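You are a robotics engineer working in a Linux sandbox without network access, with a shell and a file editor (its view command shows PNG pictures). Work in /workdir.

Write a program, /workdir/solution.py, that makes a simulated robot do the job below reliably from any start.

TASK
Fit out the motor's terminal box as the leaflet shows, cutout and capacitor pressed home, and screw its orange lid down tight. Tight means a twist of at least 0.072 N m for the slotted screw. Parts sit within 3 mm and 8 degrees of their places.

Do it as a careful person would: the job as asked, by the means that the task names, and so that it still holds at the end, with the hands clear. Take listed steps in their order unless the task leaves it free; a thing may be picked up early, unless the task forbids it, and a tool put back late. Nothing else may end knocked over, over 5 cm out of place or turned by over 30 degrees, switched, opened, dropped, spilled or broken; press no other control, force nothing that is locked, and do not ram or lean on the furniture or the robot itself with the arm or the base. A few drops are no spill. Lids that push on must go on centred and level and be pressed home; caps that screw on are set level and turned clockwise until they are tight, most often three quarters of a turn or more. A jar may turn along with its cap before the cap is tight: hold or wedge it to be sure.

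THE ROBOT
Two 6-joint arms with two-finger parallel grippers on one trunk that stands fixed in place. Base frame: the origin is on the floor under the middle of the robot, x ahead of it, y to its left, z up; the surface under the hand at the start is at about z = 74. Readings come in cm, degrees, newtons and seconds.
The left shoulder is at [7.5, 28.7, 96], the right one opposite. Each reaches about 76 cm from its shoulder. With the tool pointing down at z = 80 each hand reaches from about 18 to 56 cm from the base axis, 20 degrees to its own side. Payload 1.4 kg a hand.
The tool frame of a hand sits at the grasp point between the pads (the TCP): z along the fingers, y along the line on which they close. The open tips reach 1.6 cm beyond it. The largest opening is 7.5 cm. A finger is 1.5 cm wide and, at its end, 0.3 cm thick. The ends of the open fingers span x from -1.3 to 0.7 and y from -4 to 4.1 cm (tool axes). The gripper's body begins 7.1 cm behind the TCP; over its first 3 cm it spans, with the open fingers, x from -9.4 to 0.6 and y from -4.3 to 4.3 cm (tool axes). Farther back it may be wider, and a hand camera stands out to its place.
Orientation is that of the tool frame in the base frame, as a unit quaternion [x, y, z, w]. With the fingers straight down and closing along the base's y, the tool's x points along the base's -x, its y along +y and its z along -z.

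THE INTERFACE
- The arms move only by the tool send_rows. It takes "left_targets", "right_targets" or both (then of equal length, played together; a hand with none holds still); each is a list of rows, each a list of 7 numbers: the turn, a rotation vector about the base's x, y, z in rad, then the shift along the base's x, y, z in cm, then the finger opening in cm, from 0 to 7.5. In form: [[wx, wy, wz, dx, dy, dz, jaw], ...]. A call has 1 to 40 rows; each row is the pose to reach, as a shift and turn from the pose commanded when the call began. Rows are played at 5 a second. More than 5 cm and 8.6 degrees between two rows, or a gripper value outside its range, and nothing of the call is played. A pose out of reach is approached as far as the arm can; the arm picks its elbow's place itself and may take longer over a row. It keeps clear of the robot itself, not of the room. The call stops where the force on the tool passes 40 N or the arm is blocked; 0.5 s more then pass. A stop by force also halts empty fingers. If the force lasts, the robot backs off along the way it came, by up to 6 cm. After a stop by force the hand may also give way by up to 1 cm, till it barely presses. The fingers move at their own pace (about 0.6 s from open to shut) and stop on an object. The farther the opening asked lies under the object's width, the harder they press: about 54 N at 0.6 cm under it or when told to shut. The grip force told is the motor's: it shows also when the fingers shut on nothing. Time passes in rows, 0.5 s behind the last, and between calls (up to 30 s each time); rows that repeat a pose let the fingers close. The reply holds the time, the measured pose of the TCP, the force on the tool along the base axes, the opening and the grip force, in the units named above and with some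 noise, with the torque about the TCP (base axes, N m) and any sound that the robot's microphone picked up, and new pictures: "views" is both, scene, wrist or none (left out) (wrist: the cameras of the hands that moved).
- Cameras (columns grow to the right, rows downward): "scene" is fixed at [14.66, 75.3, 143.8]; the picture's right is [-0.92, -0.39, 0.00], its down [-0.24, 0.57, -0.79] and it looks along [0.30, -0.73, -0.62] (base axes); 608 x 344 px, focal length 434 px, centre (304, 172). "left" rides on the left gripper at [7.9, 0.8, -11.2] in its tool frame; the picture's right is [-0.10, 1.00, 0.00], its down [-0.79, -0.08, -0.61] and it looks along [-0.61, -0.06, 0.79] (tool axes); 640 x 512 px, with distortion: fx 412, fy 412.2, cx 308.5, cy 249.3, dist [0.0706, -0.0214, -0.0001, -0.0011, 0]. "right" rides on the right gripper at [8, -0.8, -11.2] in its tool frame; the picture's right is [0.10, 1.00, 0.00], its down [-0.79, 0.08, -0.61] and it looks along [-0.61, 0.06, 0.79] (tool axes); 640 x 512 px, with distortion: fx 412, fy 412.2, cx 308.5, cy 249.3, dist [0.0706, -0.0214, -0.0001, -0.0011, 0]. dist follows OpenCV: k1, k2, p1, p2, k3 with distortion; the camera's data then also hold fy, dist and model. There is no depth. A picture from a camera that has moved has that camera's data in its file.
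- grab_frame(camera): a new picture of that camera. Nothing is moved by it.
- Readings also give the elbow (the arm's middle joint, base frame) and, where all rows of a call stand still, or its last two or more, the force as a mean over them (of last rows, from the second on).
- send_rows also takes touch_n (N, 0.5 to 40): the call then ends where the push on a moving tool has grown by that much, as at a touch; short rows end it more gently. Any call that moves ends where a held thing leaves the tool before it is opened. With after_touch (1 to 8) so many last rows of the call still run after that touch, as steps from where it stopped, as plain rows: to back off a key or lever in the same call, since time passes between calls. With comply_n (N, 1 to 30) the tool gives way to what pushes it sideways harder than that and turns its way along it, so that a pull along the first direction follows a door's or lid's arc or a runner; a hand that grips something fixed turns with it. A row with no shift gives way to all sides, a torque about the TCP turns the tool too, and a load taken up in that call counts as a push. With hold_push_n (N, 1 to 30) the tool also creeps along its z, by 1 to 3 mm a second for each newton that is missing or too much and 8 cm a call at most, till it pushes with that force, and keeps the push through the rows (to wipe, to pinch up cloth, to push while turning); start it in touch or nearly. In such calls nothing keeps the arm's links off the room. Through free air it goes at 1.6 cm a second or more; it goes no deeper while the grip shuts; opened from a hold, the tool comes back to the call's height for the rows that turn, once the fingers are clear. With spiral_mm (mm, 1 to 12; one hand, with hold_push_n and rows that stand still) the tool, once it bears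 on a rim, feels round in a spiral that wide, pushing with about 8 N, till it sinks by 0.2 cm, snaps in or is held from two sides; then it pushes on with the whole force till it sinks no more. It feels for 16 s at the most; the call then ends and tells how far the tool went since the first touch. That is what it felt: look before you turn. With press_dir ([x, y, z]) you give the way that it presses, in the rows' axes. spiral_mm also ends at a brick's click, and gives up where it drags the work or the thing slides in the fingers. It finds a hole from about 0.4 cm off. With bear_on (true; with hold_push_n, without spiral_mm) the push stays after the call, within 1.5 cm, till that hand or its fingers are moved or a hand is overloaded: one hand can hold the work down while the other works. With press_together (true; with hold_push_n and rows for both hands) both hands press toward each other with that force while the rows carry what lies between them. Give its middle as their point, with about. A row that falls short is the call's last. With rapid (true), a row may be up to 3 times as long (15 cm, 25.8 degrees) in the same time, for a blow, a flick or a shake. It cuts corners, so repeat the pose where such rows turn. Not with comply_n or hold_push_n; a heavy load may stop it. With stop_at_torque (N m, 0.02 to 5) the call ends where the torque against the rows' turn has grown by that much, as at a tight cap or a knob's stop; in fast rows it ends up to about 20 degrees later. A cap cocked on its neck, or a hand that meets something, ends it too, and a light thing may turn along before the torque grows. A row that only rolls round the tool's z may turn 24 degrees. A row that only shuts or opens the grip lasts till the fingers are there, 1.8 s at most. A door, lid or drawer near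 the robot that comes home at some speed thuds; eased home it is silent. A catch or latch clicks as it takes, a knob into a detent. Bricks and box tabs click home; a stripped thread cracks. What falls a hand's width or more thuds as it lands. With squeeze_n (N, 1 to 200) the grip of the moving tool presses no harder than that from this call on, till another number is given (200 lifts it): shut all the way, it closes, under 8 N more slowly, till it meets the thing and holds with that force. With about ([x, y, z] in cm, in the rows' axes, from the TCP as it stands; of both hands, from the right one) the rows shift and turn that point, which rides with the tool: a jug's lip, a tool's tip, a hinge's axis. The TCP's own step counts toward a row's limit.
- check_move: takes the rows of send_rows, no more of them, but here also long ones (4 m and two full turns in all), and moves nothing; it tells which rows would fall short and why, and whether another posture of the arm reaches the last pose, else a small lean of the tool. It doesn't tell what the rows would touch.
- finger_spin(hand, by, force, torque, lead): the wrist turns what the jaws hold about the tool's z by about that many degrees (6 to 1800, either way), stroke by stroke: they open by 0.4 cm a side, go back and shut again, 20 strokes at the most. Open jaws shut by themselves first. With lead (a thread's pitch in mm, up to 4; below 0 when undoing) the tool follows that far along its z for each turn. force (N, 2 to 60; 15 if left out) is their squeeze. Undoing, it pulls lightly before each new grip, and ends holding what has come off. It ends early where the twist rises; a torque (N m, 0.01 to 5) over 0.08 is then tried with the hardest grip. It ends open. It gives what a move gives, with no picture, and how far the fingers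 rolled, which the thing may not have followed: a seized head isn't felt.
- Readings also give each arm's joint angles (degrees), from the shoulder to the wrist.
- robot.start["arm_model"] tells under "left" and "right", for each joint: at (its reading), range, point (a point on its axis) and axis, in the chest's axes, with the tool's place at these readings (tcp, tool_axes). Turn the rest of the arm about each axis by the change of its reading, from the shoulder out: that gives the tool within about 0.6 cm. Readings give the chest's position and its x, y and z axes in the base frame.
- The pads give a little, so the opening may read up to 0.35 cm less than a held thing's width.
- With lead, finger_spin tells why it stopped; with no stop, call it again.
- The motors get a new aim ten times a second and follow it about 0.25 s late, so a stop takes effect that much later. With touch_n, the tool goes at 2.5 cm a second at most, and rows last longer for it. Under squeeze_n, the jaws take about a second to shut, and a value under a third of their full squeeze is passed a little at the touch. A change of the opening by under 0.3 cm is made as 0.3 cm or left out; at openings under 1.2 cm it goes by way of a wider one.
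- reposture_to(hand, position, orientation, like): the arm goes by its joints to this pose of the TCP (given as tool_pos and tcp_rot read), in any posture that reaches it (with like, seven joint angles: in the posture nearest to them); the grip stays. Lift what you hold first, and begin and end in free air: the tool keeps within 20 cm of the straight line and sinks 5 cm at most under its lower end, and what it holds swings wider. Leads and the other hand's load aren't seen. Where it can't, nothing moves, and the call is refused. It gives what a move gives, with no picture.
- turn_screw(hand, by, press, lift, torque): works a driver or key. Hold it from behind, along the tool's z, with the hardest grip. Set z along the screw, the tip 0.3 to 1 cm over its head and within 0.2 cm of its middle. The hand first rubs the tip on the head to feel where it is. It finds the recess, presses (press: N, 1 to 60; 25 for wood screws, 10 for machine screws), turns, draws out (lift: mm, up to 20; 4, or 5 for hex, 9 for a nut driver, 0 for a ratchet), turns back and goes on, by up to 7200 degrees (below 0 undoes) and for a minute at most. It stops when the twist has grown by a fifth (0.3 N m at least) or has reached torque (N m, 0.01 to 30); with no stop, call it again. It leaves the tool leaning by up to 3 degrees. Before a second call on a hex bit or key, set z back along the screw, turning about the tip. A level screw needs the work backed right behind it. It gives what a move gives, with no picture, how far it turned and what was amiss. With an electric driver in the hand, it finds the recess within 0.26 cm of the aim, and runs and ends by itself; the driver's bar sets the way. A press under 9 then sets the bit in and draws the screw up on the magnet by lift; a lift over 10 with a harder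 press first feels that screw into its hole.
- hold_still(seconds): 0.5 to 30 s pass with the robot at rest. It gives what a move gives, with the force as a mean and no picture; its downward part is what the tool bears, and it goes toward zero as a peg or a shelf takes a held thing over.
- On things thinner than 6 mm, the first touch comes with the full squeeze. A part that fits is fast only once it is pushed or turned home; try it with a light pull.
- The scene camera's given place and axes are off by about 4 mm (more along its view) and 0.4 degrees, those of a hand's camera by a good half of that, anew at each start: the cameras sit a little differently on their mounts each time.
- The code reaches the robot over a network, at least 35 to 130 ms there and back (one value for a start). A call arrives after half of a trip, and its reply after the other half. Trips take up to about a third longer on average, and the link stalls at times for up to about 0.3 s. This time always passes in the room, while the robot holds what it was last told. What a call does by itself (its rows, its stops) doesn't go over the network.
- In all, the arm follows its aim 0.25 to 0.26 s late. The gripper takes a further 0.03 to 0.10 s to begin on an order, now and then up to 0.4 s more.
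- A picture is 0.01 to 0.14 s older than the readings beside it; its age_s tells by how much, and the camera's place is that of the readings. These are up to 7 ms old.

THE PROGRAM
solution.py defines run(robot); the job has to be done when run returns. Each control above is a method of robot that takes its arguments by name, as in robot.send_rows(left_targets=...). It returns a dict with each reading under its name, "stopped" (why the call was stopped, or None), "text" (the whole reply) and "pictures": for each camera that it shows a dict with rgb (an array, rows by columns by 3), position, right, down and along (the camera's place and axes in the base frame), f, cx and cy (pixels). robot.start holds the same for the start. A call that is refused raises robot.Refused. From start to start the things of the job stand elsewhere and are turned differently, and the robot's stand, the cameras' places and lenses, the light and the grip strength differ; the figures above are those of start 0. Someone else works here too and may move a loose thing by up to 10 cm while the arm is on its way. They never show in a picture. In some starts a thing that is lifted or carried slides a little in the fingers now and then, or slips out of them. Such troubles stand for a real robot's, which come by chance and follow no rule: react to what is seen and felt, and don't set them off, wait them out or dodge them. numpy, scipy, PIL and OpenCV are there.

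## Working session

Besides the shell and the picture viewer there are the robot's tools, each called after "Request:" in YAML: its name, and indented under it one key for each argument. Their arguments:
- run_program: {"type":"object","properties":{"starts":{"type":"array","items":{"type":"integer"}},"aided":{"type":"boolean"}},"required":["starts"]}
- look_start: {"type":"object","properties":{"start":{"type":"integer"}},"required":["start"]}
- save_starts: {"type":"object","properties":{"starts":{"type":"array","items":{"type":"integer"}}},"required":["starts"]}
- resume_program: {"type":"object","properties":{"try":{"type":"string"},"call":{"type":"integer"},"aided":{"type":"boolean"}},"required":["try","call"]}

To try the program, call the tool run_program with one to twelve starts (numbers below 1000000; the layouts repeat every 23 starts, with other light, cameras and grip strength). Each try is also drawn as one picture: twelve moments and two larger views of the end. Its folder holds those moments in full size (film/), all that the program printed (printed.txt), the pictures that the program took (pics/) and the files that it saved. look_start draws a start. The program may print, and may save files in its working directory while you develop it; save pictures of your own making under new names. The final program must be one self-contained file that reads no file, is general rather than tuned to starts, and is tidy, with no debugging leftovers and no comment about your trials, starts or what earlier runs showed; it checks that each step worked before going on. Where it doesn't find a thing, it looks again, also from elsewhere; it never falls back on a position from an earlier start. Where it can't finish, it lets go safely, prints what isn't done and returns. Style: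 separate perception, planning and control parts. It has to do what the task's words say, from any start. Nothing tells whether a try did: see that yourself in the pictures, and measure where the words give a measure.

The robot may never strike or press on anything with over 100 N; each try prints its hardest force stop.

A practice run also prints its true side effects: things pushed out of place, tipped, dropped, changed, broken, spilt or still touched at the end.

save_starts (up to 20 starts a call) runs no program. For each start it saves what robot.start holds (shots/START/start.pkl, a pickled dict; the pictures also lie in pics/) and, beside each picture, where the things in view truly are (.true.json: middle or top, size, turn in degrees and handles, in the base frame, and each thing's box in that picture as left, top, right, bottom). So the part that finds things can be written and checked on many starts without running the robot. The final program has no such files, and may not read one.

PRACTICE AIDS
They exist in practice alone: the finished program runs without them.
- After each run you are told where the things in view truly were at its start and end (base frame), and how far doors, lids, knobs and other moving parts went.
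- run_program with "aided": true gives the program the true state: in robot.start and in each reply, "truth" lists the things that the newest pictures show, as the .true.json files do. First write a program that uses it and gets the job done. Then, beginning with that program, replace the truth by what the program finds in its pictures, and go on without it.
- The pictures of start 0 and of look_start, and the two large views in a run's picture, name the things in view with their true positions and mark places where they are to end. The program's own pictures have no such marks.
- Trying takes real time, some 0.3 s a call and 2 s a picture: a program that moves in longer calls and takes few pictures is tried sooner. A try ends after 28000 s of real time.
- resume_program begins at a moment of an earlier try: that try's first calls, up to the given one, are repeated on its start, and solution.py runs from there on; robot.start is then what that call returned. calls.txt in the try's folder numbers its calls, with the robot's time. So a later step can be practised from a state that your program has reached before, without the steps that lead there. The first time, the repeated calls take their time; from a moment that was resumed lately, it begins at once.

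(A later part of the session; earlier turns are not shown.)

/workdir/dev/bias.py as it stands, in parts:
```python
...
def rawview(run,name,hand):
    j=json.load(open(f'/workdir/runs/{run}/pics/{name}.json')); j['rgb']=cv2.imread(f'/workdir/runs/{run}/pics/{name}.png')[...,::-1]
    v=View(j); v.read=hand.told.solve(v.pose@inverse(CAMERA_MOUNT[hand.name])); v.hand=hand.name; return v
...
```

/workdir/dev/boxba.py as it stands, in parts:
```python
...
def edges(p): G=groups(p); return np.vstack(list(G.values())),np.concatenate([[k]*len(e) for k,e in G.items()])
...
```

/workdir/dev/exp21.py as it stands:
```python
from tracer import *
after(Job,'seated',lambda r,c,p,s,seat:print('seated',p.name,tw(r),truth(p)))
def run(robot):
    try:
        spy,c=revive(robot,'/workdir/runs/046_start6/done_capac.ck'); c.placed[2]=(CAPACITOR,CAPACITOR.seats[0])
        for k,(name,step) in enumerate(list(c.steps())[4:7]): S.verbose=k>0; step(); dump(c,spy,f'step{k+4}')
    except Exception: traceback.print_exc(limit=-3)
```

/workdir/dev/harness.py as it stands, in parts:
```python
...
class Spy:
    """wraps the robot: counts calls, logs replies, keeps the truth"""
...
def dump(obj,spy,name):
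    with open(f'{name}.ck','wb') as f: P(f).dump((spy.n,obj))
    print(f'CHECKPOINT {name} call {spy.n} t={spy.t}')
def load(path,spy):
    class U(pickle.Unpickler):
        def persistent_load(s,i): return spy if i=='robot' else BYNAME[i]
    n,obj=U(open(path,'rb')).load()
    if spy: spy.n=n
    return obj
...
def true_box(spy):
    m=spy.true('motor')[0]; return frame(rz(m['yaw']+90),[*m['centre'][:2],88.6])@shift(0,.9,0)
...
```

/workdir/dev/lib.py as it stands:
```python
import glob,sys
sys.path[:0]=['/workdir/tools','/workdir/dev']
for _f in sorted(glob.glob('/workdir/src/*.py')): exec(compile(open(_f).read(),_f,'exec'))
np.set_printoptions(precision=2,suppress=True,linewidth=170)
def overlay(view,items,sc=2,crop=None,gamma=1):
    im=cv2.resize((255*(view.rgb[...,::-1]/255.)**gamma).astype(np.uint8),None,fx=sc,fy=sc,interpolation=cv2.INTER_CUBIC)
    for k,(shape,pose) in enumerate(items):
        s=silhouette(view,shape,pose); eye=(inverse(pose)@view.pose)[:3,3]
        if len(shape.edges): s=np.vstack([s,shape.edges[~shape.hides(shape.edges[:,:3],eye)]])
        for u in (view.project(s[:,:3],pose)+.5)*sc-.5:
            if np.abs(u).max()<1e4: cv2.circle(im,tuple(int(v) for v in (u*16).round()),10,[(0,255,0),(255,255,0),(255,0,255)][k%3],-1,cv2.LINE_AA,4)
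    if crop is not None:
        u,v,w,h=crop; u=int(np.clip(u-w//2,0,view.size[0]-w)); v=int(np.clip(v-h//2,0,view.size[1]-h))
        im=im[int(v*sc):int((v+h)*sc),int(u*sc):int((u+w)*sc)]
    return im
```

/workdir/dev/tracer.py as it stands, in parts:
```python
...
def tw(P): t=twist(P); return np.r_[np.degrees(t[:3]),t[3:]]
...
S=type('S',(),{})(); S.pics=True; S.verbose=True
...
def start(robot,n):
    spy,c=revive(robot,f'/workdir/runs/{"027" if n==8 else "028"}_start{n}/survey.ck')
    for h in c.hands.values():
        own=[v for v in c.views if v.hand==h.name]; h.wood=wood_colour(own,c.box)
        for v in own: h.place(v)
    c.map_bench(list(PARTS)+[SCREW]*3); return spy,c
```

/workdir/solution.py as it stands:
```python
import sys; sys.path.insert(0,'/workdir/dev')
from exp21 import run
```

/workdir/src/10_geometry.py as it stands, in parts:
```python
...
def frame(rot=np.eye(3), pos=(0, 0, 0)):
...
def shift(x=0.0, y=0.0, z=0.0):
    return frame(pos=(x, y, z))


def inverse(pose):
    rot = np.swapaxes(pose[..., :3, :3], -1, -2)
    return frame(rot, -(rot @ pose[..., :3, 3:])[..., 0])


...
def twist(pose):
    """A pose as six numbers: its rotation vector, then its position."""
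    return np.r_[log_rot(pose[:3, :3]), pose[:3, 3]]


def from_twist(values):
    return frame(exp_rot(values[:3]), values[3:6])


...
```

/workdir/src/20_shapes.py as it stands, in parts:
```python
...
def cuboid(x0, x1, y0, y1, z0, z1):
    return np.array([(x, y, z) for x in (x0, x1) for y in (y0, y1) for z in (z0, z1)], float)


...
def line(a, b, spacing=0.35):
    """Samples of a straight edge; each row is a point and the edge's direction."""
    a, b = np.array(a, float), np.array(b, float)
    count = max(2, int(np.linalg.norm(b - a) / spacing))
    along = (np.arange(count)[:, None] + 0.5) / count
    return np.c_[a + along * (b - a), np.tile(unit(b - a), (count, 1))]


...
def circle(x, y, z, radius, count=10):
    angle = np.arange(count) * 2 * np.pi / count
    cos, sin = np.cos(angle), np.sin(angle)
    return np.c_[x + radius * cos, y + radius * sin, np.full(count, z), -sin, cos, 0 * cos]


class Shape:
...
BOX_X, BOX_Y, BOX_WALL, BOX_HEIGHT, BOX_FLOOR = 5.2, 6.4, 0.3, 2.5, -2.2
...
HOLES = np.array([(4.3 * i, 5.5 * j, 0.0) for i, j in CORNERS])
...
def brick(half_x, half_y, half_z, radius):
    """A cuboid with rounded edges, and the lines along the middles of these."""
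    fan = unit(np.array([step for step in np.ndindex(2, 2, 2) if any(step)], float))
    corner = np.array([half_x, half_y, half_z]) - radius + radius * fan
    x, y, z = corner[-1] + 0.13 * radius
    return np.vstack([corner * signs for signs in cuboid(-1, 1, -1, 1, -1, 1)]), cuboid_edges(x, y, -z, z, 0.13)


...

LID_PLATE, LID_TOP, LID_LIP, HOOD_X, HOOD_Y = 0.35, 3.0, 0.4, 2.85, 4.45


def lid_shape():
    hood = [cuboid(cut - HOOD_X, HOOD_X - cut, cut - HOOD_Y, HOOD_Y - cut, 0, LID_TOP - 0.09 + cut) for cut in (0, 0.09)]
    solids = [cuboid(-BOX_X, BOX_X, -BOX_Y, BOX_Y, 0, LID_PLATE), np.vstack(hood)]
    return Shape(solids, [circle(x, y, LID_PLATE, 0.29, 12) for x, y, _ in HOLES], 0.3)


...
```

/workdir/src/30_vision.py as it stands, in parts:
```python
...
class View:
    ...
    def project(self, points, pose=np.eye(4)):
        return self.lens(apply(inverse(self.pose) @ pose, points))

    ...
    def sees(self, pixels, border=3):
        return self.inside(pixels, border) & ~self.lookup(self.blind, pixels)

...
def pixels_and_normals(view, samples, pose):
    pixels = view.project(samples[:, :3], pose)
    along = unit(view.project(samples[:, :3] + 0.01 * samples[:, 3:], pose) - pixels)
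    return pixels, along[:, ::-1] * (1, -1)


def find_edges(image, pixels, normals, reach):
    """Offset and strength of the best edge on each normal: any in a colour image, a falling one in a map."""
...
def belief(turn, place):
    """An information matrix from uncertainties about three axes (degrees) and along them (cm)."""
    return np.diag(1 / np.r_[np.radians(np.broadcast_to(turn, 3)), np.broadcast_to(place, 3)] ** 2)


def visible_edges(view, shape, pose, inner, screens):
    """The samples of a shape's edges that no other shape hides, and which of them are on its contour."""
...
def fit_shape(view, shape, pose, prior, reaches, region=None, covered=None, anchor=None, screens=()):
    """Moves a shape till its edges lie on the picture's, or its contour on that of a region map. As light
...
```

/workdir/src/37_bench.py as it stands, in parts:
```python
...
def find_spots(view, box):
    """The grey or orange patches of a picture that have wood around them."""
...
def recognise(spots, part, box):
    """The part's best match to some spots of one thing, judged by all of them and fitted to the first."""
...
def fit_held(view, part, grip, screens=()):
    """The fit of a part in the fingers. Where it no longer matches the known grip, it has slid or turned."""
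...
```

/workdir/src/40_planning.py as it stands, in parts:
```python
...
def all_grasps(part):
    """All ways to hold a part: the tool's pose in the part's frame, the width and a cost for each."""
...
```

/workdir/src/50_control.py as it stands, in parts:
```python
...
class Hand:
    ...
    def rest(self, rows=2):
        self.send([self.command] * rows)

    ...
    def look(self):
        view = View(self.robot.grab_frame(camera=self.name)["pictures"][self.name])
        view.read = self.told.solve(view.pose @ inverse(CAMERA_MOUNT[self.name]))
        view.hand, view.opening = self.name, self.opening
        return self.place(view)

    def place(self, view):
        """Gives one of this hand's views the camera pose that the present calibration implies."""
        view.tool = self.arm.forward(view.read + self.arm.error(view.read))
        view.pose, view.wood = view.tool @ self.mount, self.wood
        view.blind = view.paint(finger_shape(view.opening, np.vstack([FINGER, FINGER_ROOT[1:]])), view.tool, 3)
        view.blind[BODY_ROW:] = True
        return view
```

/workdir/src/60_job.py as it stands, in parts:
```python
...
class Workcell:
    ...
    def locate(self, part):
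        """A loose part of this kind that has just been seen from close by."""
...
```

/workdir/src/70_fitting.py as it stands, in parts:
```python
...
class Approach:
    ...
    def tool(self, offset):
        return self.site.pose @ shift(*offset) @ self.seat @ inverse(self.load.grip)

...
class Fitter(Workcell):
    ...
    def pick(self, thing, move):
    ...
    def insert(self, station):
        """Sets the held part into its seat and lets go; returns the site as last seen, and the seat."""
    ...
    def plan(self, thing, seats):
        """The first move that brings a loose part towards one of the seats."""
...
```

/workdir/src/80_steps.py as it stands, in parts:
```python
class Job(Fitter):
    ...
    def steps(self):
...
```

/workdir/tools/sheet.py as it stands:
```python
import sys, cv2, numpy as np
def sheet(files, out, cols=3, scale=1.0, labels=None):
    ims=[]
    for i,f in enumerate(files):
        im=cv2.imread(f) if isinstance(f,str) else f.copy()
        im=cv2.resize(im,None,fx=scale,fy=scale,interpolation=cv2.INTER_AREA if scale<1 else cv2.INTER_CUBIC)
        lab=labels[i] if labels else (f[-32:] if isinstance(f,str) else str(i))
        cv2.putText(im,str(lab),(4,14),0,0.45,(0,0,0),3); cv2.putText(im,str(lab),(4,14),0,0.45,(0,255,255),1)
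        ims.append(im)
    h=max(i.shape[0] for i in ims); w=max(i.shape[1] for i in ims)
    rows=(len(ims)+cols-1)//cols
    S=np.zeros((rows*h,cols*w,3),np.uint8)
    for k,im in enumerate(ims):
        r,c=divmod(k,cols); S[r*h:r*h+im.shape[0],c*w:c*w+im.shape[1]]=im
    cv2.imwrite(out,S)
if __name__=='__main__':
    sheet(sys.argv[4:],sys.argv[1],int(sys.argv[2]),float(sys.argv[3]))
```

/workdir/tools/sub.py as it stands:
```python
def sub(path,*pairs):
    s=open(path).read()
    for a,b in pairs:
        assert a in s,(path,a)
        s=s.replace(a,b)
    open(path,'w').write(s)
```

View /workdir/tmp/a.png

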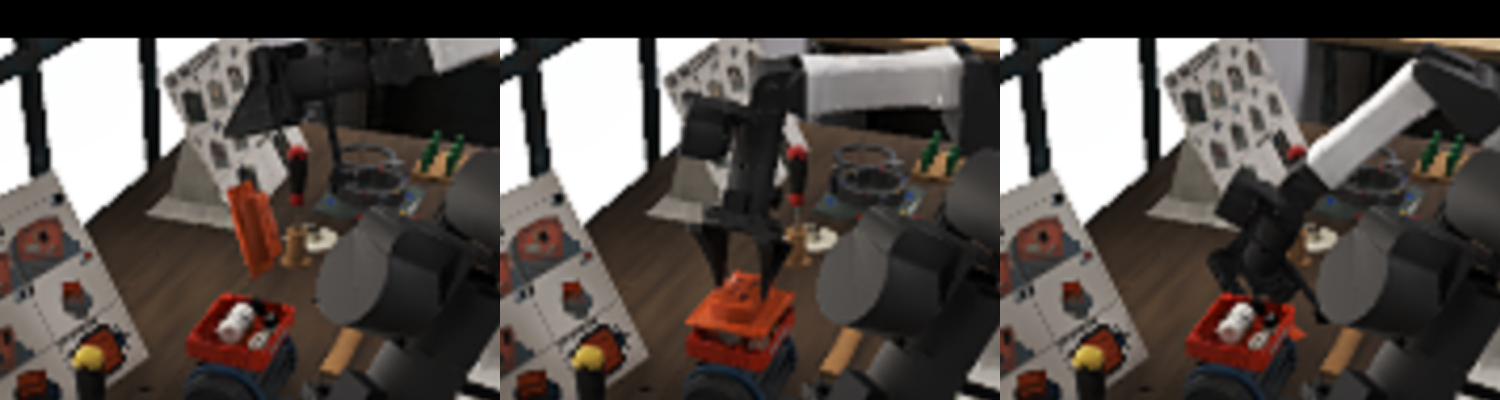

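View /workdir/tmp/b.png

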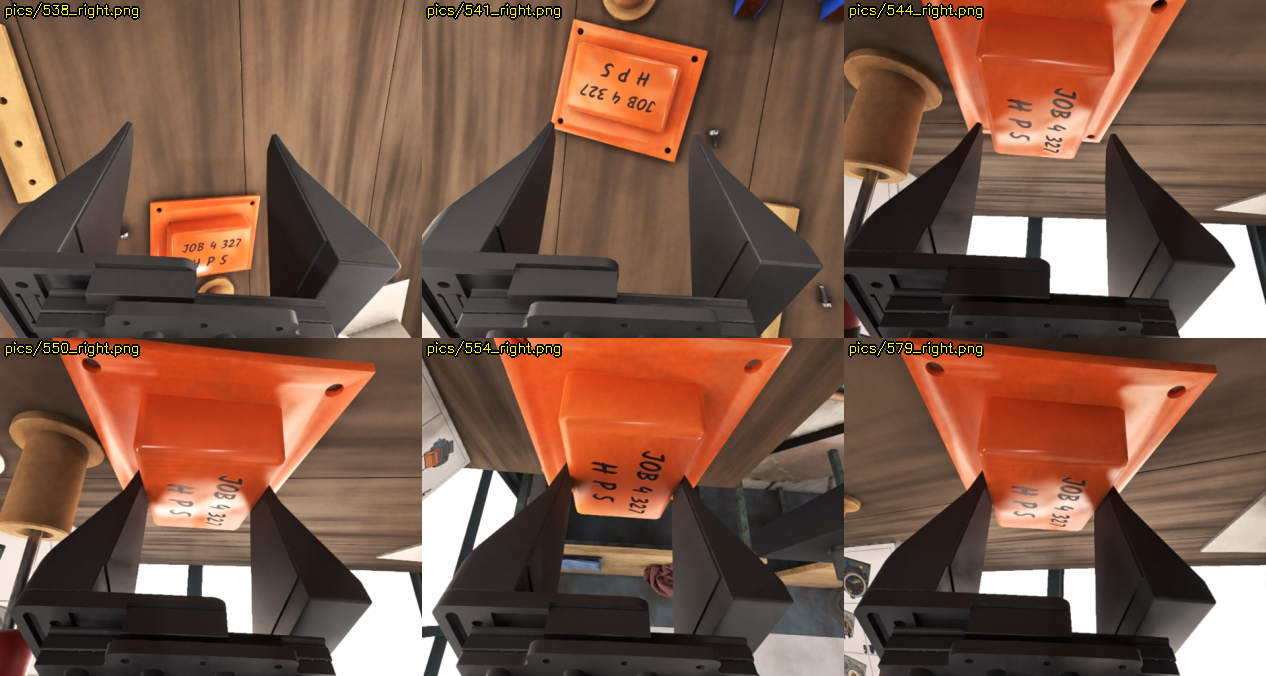

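```bash
cd /workdir; cat dev/partba.py; cat dev/bias.py | head -30; cat runs/051_start6/pics/530_right.json | head -c 600; ls runs/015* runs/016* | head -40
```

```text
from harness import *
from sheet import sheet
V=pickle.load(open('tmp/seated.pkl','rb'))
def cap(r=1.515,h=2.8,c0=.25,d0=.25,c1=.22,d1=.21,rd=1.22,hd=0.01):
    return Shape([rod(1,(0,0,0),(-h,r-d0),(-h+c0,r),(h-c1,r),(h,r-d1),sides=48)],[circle(0,0,-h-hd,rd,48)[:,[0,2,1,3,5,4]]],.12)
def blk(x=.8,y=1.9,z=.75,hr=.25,hy=.8,sy=1.4,sr=.25,sz=.0):
    b,e=brick(x,y,z,.03); return Shape([b],[e]+[circle(0,s*hy,z,hr,8) for s in(-1,1)]+[circle(0,s*sy,z+sz,sr,8) for s in(-1,0,1)],.12)
def cut(x=.8,y=1.,z=.65,r=.08):
    b,e=brick(x,y,z,r); return Shape([b],[e],.1)
def gro(x=1.05,y=.7,g=.2,z=.94,cx=.71):
    fl=[cuboid(-x,x,s*g,s*y,-z,z) for s in(-1,1)]; half=np.array([(x,-y),(x,-g),(cx,-g),(cx,g),(x,g),(x,y)]); H=np.c_[np.vstack([half,-half]),np.full(12,z)]
    return Shape(fl+[cuboid(-cx,cx,-g,g,-.64,z)],[np.vstack([line(a,b,np.linalg.norm(b-a)/n*.99) for a,b,n in zip(H,np.roll(H,-1,0),[4,3,3,3,4,18]*2)])],.1)
M={'cap':(cap,CAPACITOR.seats[0]@shift(-.08,.62,.03)),'blk':(blk,BLOCK.seats[0]),'cut':(cut,CUTOUT.seats[0]),'gro':(gro,GROMMET.seats[0])}
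clips=Shape([cuboid(.8+s*1.3,.8+s*1.9,t*.95,t*1.85,-2,.25) for s in(-1,1) for t in(-1,1)])
def adjust(key,fixed=()):
    fn,P=M[key]; names=fn.__code__.co_varnames[:fn.__code__.co_argcount]; p0=np.array(fn.__defaults__); p=p0.copy(); spill=0
    for reach in (4,3,2,2,1.5,1.5):
        sh=fn(*p); obs=[]
        for v,B in V:
            scr=[(BOX,B)]+[(clips,B)]+[(M[k][0](),B@M[k][1]) for k in M if k!=key]
            s,con=visible_edges(v,sh,B@P,True,scr); px,n=pixels_and_normals(v,s,B@P); ok=v.sees(px)
            if ok.sum()<10: continue
            s,con,px,n=s[ok],con[ok],px[ok],n[ok]; off,st=find_edges(v.image,px,n,reach); ok=st>6; found=px+off[:,None]*n
            idx=np.array([np.argmin(np.linalg.norm(sh.edges[:,:3]-q[:3],axis=1)) for q in s])
            sol=np.argmin([np.abs((n@v.project(so,B@P).T).max(1)-(px*n).sum(1))+9*((s[:,:3]@f[:,:3].T+f[:,3]).max(1)>.01) for so,f in zip(sh.solids,sh.faces)],0)
            obs.append((v,B,found[ok],n[ok],con[ok],idx[ok],sol[ok],len(sh.edges)))
        def res(x):
            sh=fn(*x[7:]); Q=P@from_twist(x[:6]); R=[]
            for v,B,f,n,con,idx,sol,ne in obs:
                sup=np.array([(n@v.project(so,B@Q).T).max(1) for so in sh.solids])[sol,np.arange(len(sol))]+x[6]
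                R.append((f*n).sum(1)-np.where(con,sup,(v.project(sh.edges[np.minimum(idx,len(sh.edges)-1),:3],B@Q)*n).sum(1)))
            return np.r_[np.concatenate(R),(x[7:]-p0)/np.array([1e-4 if k in fixed else .3 for k in names]),x[:3]/.05,x[6]/.05]
        r=least_squares(res,np.r_[np.zeros(6),spill,p],loss='cauchy',f_scale=.5,x_scale=.01,max_nfev=8); P=P@from_twist(r.x[:6]); p=r.x[7:]; spill=r.x[6]
    if key=='cap': globals()['S_']=p
    np.set_printoptions(precision=3); print(key,dict(zip(names,p.round(3).tolist())),'pose',np.degrees(twist(P)[:3]),P[:3,3],'spill %.2f med %.2f n %d'%(spill,np.median(np.abs(r.fun)),len(r.fun)))
    return [overlay(v,[(fn(*p),B@P)],3,(*v.project((B@P)[None,:3,3])[0],*[160 if key=='cap' else 110]*2),.8) for v,B in (V[k] for k in (4,12,14))]
if __name__=='__main__':
    ims=adjust('cap',('hd',)); adjust('cut')
    from bias import rawview
    c=load('/workdir/runs/041_start6/held_capac.ck',None); h=c.hands['right']; import glob
    fs=sorted(glob.glob('runs/041_start6/pics/*.png')); sh=cap(*S_)
    for f in fs[-7:]:
        v=rawview('041_start6',os.path.basename(f)[:-4],h); v.opening=2.78; h.place(v); P=v.tool@c.load.grip
        if f in fs[-7:-6]: continue
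        P=best_shift(v,sh,P,1.5); F=fit_shape(v,sh,P,belief(5,1),(8,6,4,3,2,2,2)); print(f[-13:],(inverse(v.tool)@F.pose)[:3,3],F.share)
        ims.append(overlay(v,[(sh,F.pose)],2.5,(*v.project(P[None,:3,3])[0],190,190),.8))
    sheet(ims[2:5],'tmp/a.jpg',3)
from harness import *
def rawview(run,name,hand):
    j=json.load(open(f'/workdir/runs/{run}/pics/{name}.json')); j['rgb']=cv2.imread(f'/workdir/runs/{run}/pics/{name}.png')[...,::-1]
    v=View(j); v.read=hand.told.solve(v.pose@inverse(CAMERA_MOUNT[hand.name])); v.hand=hand.name; return v
if __name__=='__main__':
    c=load('/workdir/runs/033_start21/near_cutout.ck',None); I=c.I; h=I.h
    for name in ('145_left','152_left'):
        v=rawview('033_start21',name,h); v.opening=1.91; h.place(v)
        P=v.tool@I.g; s=silhouette(v,CUTOUT.shape,P); px,n=pixels_and_normals(v,s,P)
        top=px[(n[:,1]<-.9)]; m=top[len(top)//2].round().astype(int)
        print(name,m); print(v.rgb[m[1]-6:m[1]+7,m[0]-3:m[0]+4].mean(1).T.round())
{"position": [40.91, -26.23, 84.08], "right": [-0.1199, 0.9917, -0.0454], "down": [0.4098, 0.0911, 0.9076], "along": [0.9042, 0.0903, -0.4174], "f": 412.0, "cx": 308.5, "cy": 249.3, "fy": 412.2, "dist": [0.0706, -0.0214, -0.0001, -0.0011, 0], "model": "radial", "age_s": 0.049}runs/015_start4:
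44_pre.jpg
50_held.jpg
54_box.jpg
57_box.jpg
65_lid.jpg
calls.txt
film
film.png
lid.ck
pics
printed.txt
solution.py
spy.pkl

runs/016_start4:
calls.txt
film
film.png
pics
printed.txt
solution.py
views.ck
```

```bash
cd /workdir/runs/051_start6; python - <<'E'
import cv2,numpy as np
a=cv2.imread('pics/521_right.png')[20:240,190:450]; b=cv2.imread('pics/541_right.png')[15:255,185:445][:220]
a=np.hstack([cv2.resize(x,None,fx=2.5,fy=2.5,interpolation=cv2.INTER_CUBIC) for x in (a,b)])
b=cv2.resize(cv2.imread('pics/530_right.png')[:320],None,fx=1300/640,fy=1300/640,interpolation=cv2.INTER_CUBIC)
cv2.imwrite('../../tmp/a.png',np.vstack([a,b]))
E
```

```text
(no output)
```

View /workdir/tmp/a.png

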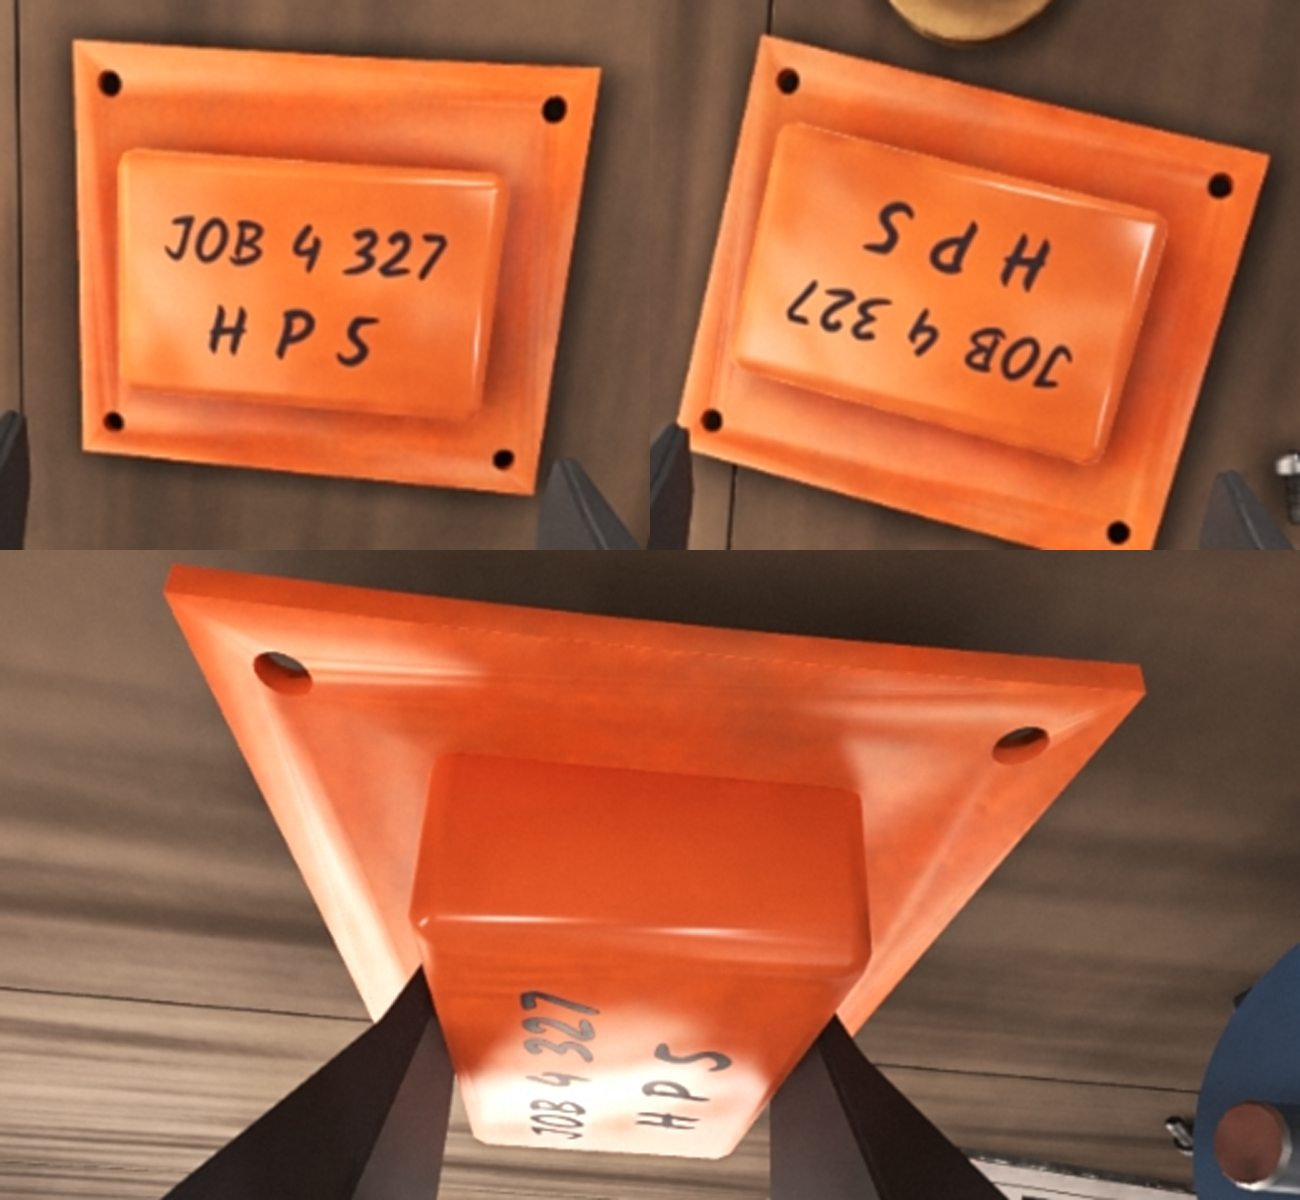

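```bash
cd /workdir; cat > dev/lidba.py <<'E'
from harness import *
from bias import rawview
from sheet import sheet
c=load('/workdir/runs/051_start6/step4.ck',None); h=c.hands['right']
def lid(x=5.2,y=6.4,t=.35,hr=.29,hx=2.85,hy=4.45,top=3.,r=.3):
    hood=brick(hx,hy,top,r)[0]; hood[:,2]=np.maximum(hood[:,2],0)
    E=[circle(a,b,t,hr,12) for a,b,_ in HOLES]
    for s in(-1,1):
        for a,b in (((-x,s*y,t),(x,s*y,t)),((s*x,-y,t),(s*x,y,t)),((-hx+.3,s*hy,t),(hx-.3,s*hy,t)),((s*hx,-hy+.3,t),(s*hx,hy-.3,t))):
            E.append(line(a,b,np.linalg.norm(np.subtract(a,b))/16.5))
    return Shape([cuboid(-x,x,-y,y,0,t),hood],E,.3)
V=[]
for name,op in (('521',7.5),('541',7.5),('567',7.5),('530',5.63),('550',5.65),('579',5.65),('554',5.65)):
    v=rawview('051_start6',name+'_right',h); v.opening=op; h.place(v)
    if op>7:
        g=[s for s in find_spots(v,c.box) if s.area>35]; P=recognise(g[:1],LID,c.box).pose
    else: P=v.tool@frame(ry(30)@DOWN@rz(90) if 0 else np.eye(3))
    if op<7:
        G=all_grasps(LID); k=np.argmin(np.linalg.norm(inverse(G.tool)[:,:3,3]-(.65,0,2.15),axis=1)+np.abs(inverse(G.tool)[:,0,2]-.5)*0); 
        ks=np.argsort(np.linalg.norm(inverse(G.tool)[:,:3,3]-(.65,0,2.15),axis=1))[:6]
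        P=max((fit_held(v,LID,inverse(G.tool[k])) for k in ks),key=lambda f:f.share).pose
    f=fit_shape(v,lid(),P,belief(10,1),(14,10,6,4,3,2,2)); print(name,f.share,twist(inverse(v.tool)@f.pose)); V.append([v,f.pose])
names=lid.__code__.co_varnames[:8]; p0=np.array(lid.__defaults__); p=p0.copy()
for reach in (6,4,3,2,2):
    sh=lid(*p); obs=[]
    for v,P in V:
        s,con=visible_edges(v,sh,P,True,[]); px,n=pixels_and_normals(v,s,P); ok=v.sees(px)
        s,con,px,n=s[ok],con[ok],px[ok],n[ok]; off,st=find_edges(v.image,px,n,reach); ok=st>6; found=px+off[:,None]*n
        idx=np.array([np.argmin(np.linalg.norm(sh.edges[:,:3]-q[:3],axis=1)) for q in s])
        # contour points: barycentric on their solid's edge
        W=[]
        for q in s:
            pts=sh.points; d=pts-q[:3]; on=np.linalg.norm(np.cross(d,q[3:]),axis=1)<1e-4; w=np.zeros(len(pts))
            if on.sum()>=2:
                t=d[on]@q[3:]; i=np.flatnonzero(on); a,b=t.argmin(),t.argmax(); w[i[a]]=t[b]/(t[b]-t[a]); w[i[b]]=1-w[i[a]]
            W.append(w)
        W=np.array(W); ok&=~con|(W.sum(1)>.5)
        obs.append((found[ok],n[ok],con[ok],idx[ok],W[ok]))
    def res(x):
        sh=lid(*x[:8]); R=[]
        for (v,P),(f,n,con,idx,W),t in zip(V,obs,x[9:].reshape(-1,6)):
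            pts=np.where(con[:,None],W@sh.points,sh.edges[idx,:3]); R.append(((f-v.project(pts,P@from_twist(t)))*n).sum(1)-x[8]*con)
        return np.r_[np.concatenate(R),(x[:8]-p0)/.3,x[8]/.3]
    r=least_squares(res,np.r_[p,0,np.zeros(6*len(V))],loss='cauchy',f_scale=.5,x_scale=.01,max_nfev=6); p=r.x[:8]
    for e,t in zip(V,r.x[9:].reshape(-1,6)): e[1]=e[1]@from_twist(t)
    print(dict(zip(names,p.round(3).tolist())),r.x[8].round(2),np.median(np.abs(r.fun)).round(2))
for v,P in V[3:]: G=inverse(v.tool)@P; print(G[:3,3],np.degrees(np.arctan2(G[0,2],-G[2,2])))
sheet([overlay(v,[(lid(*p),P)],1.5,(320,170,640,340)) for v,P in (V[0],V[3],V[4],V[6])],'tmp/a.jpg',2)
E
python dev/lidba.py
```

```text
521 0.9929328621908127 [ 0.08  2.85 -0.24 -2.68  0.92 15.34]
541 0.952054794520548 [-0.17  2.59 -0.31 -2.71  0.31 13.96]
567 0.981549815498155 [-1.42  2.54 -0.34 -3.16  0.3  13.45]
530 0.6473684210526316 [ 1.93 -1.93 -0.52  0.76  0.    1.99]
550 0.7894736842105263 [ 1.92 -1.92 -0.53  0.84 -0.    2.3 ]
579 0.7112299465240641 [ 1.93 -1.94 -0.54  0.98  0.02  2.13]
554 0.8304093567251462 [ 1.95 -1.95 -0.49  1.29  0.    3.09]
{'x': 5.207, 'y': 6.409, 't': 0.355, 'hr': 0.286, 'hx': 2.868, 'hy': 4.578, 'top': 3.029, 'r': 0.471} -0.0 0.1
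{'x': 5.215, 'y': 6.415, 't': 0.417, 'hr': 0.283, 'hx': 2.859, 'hy': 4.565, 'top': 3.106, 'r': 0.494} -0.01 0.09
{'x': 5.217, 'y': 6.419, 't': 0.371, 'hr': 0.282, 'hx': 2.86, 'hy': 4.575, 'top': 3.053, 'r': 0.478} -0.01 0.09
{'x': 5.218, 'y': 6.418, 't': 0.397, 'hr': 0.281, 'hx': 2.859, 'hy': 4.577, 'top': 3.072, 'r': 0.468} -0.01 0.08
{'x': 5.218, 'y': 6.419, 't': 0.398, 'hr': 0.282, 'hx': 2.859, 'hy': 4.576, 'top': 3.066, 'r': 0.459} -0.02 0.08
[0.76 0.   2.07] -30.16113672252428
[ 0.83 -0.    2.38] -30.296568297678846
[ 1.   -0.02  2.21] -30.122129014445836
[1.29 0.   3.17] -27.735575871047853
```

View /workdir/tmp/a.jpg

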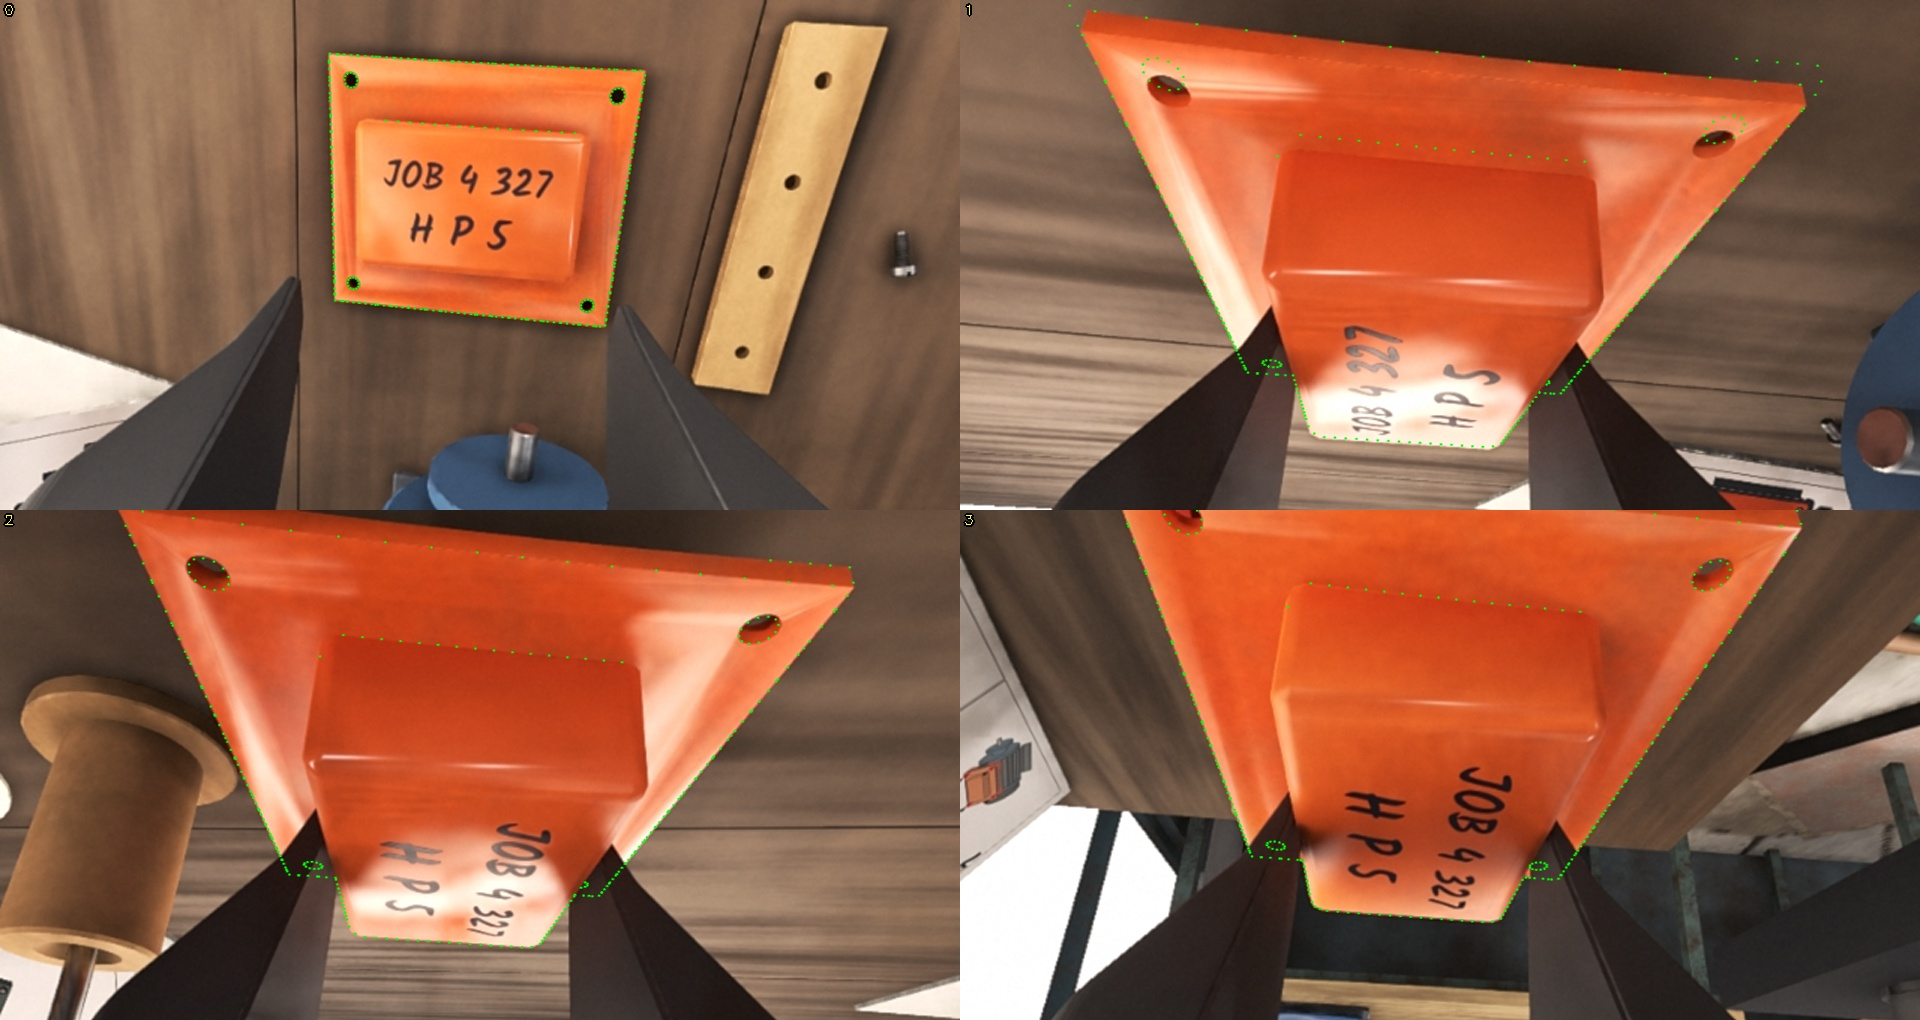

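```bash
cd /workdir; python - <<'E'
import sys; sys.path.insert(0,'tools')
from sub import sub
sub('src/20_shapes.py',('''LID_PLATE, LID_TOP, LID_LIP, HOOD_X, HOOD_Y = 0.35, 3.0, 0.4, 2.85, 4.45


def lid_shape():
    hood = [cuboid(cut - HOOD_X, HOOD_X - cut, cut - HOOD_Y, HOOD_Y - cut, 0, LID_TOP - 0.09 + cut) for cut in (0, 0.09)]
    solids = [cuboid(-BOX_X, BOX_X, -BOX_Y, BOX_Y, 0, LID_PLATE), np.vstack(hood)]
    return Shape(solids, [circle(x, y, LID_PLATE, 0.29, 12) for x, y, _ in HOLES], 0.3)
''','''LID_PLATE, LID_TOP, LID_LIP, HOOD_X, HOOD_Y = 0.4, 3.06, 0.4, 2.86, 4.575


def lid_shape():
    hood = np.maximum(brick(HOOD_X, HOOD_Y, LID_TOP, 0.45)[0], (-9, -9, 0))
    edges = [circle(x, y, LID_PLATE, 0.283, 16) for x, y, _ in HOLES]
    edges += [line((-2.4, y, LID_PLATE), (2.4, y, LID_PLATE)) for y in (-HOOD_Y, HOOD_Y)]
    return Shape([cuboid(-5.215, 5.215, -6.415, 6.415, 0, LID_PLATE), hood], edges, 0.3)
'''))
E
cat > dev/exp22.py <<'E'
from tracer import *
def which(robot):
    import glob
    for n in (8,1,2,3,5,6,9,14,18,19,21):
        pass
def run(robot):
    try:
        t=robot.start['time']
        n=json.load(open('/workdir/tmp/which.json'))['n']
        spy,c=start(robot,n)
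        S.pics=False
        th=c.locate(LID); mv=c.plan(th,LID.seats); c.pick(th,mv); h=c.load.hand
        def show(tag):
            v=h.look(); f=fit_held(v,LID,c.load.grip); g=inverse(v.tool)@f.pose; c.load.grip=g
            print(tag,spy.t,g[:3,3],'%.1f'%np.degrees(np.arctan2(g[0,2],-g[2,2])),'%.2f'%f.share,h.opening,h.reply[h.name+'_gripper_force'],h.force[2])
        for k in range(3): h.rest(15); show('still')
        P=h.pose
        for k in range(3): h.reach(shift(z=8)@P,1); h.reach(P,1); h.rest(); show('updown')
        for k in range(3): h.reach(shift(z=3)@P,1); h.reach(shift(0,-4,3)@P,1); h.reach(P,1); h.rest(); show('side')
    except Exception: traceback.print_exc(limit=-3)
E
echo '{"n":6}' > tmp/which.json; sed -i 's/exp21/exp22/' solution.py; cat solution.py
```

```text
import sys; sys.path.insert(0,'/workdir/dev')
from exp22 import run
```

Request:
resume_program:
  try: "028_start6"
  call: 67
  aided: true

```text
start 6: the program ran to its end; ended at 133 s after 0 calls; force stops 0; side effects: none; picture: runs/052_start6/film.png
truly, at the start (base frame, cm): terminal block middle [38.4, -10.6, 74.7], turned -107.0 degrees; cable grommet middle [33.3, 11.4, 74.9], turned -93.0 degrees; hooded box lid middle [54.1, -24.9, 75.7], turned -178.0 degrees; thermal cutout middle [55.4, 27.9, 74.9], turned -138.0 degrees; run capacitor middle [44.4, 15.1, 75.5], turned -148.0 degrees; slotted screw middle [36.4, -24.4, 74.4], turned -72.0 degrees; slotted screw middle [39.7, 1.9, 74.3], turned 167.0 degrees; slotted screw middle [49.9, -37.8, 74.4], turned 154.0 degrees; open pump motor middle [50.5, -5.9, 81.3], turned -90.0 degrees; flat screwdriver middle [60.0, 18.2, 85.3], turned -86.0 degrees; blue wound pole middle [40.1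, -50.0, 76.8], turned 0.0 degrees; blue wound pole middle [47.1, -50.0, 76.8], turned 0.0 degrees; cross screwdriver middle [57.7, -50.5, 84.8], turned -107.0 degrees; yellow wound pole middle [40.1, -57.0, 76.8], turned 0.0 degrees
truly, at the end (base frame, cm): terminal block middle [38.4, -10.6, 74.7], turned -107.0 degrees; cable grommet middle [33.3, 11.4, 74.9], turned -93.0 degrees; hooded box lid middle [54.1, -24.9, 75.7], turned -178.0 degrees; thermal cutout middle [55.4, 27.9, 74.9], turned -138.0 degrees; run capacitor middle [44.4, 15.1, 75.5], turned -148.0 degrees; slotted screw middle [36.4, -24.4, 74.4], turned -72.0 degrees; slotted screw middle [49.9, -37.8, 74.4], turned 154.0 degrees; blue wound pole middle [40.1, -50.0, 76.8], turned 0.0 degrees; yellow wound pole middle [40.1, -57.0, 76.8], turned 0.0 degrees; red wound pole middle [40.1, -64.0, 76.8], turned 0.0 degrees; blue wound pole middle [47.1, -50.0, 76.8], turned 0.0 degrees; open pump motor middle [50.5, -5.9, 81.3], turned -90.0 degrees; yellow wound pole middle [47.1, -57.0, 76.8], turned 0.0 degrees; flat screwdriver middle [60.0, 18.2, 85.3], turned -86.0 degrees; cross screwdriver middle [57.7, -50.5, 84.8], turned -107.0 degrees; red wound pole middle [47.1, -64.0, 76.8], turned 0.0 degrees
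Traceback (most recent call last):
  File "/workdir/dev/tracer.py", line 35, in revive
    if not getattr(c,'sag',0): c.sightings={}; c.calibrate(); c.sag=1
                                               ~~~~~~~~~~~^^
  File "/workdir/src/60_job.py", line 87, in calibrate
    fit = sight_box(self.hands[view.hand].place(view))
                    ~~~~~~~~~~~~~~~~~~~~~~~~~~~^^^^^^
  File "/workdir/src/50_control.py", line 145, in place
    view.pose, view.wood = view.tool @ self.mount, self.wood
                                                   ^^^^^^^^^
AttributeError: 'Hand' object has no attribute 'wood'
```

```bash
cd /workdir; cat > dev/exp22.py <<'E'
from tracer import *
def run(robot):
    try:
        spy=Spy(robot); c=Job(spy); S.spy,S.c=spy,c; c.sag=1
        next(c.steps())[1](); dump(c,spy,'survey')
        print(tw(inverse(true_box(spy))@c.box)[2:5],[h.name for h in c.usable],sum(bool(f) for f in c.sightings.values()),len(c.views),[t.part.name[:5] for t in c.loose])
        S.pics=False
        th=c.locate(LID); mv=c.plan(th,LID.seats); c.pick(th,mv); h=c.load.hand
        def show(tag):
            v=h.look(); f=fit_held(v,LID,c.load.grip); g=inverse(v.tool)@f.pose; c.load.grip=g
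            print(tag,spy.t,g[:3,3],'%.1f'%np.degrees(np.arctan2(g[0,2],-g[2,2])),'%.2f'%f.share,h.opening,h.reply[h.name+'_gripper_force'],h.force[2])
        for k in range(2): h.rest(15); show('still')
        P=h.pose
        for k in range(3): h.reach(shift(z=8)@P,1); h.reach(P,1); h.rest(); show('updown')
        for k in range(2): h.reach(shift(z=3)@P,1); h.reach(shift(-3,0,3)@P,1); h.reach(P,1); h.rest(); show('side')
    except Exception: traceback.print_exc(limit=-3)
E
```

```text
(no output)
```

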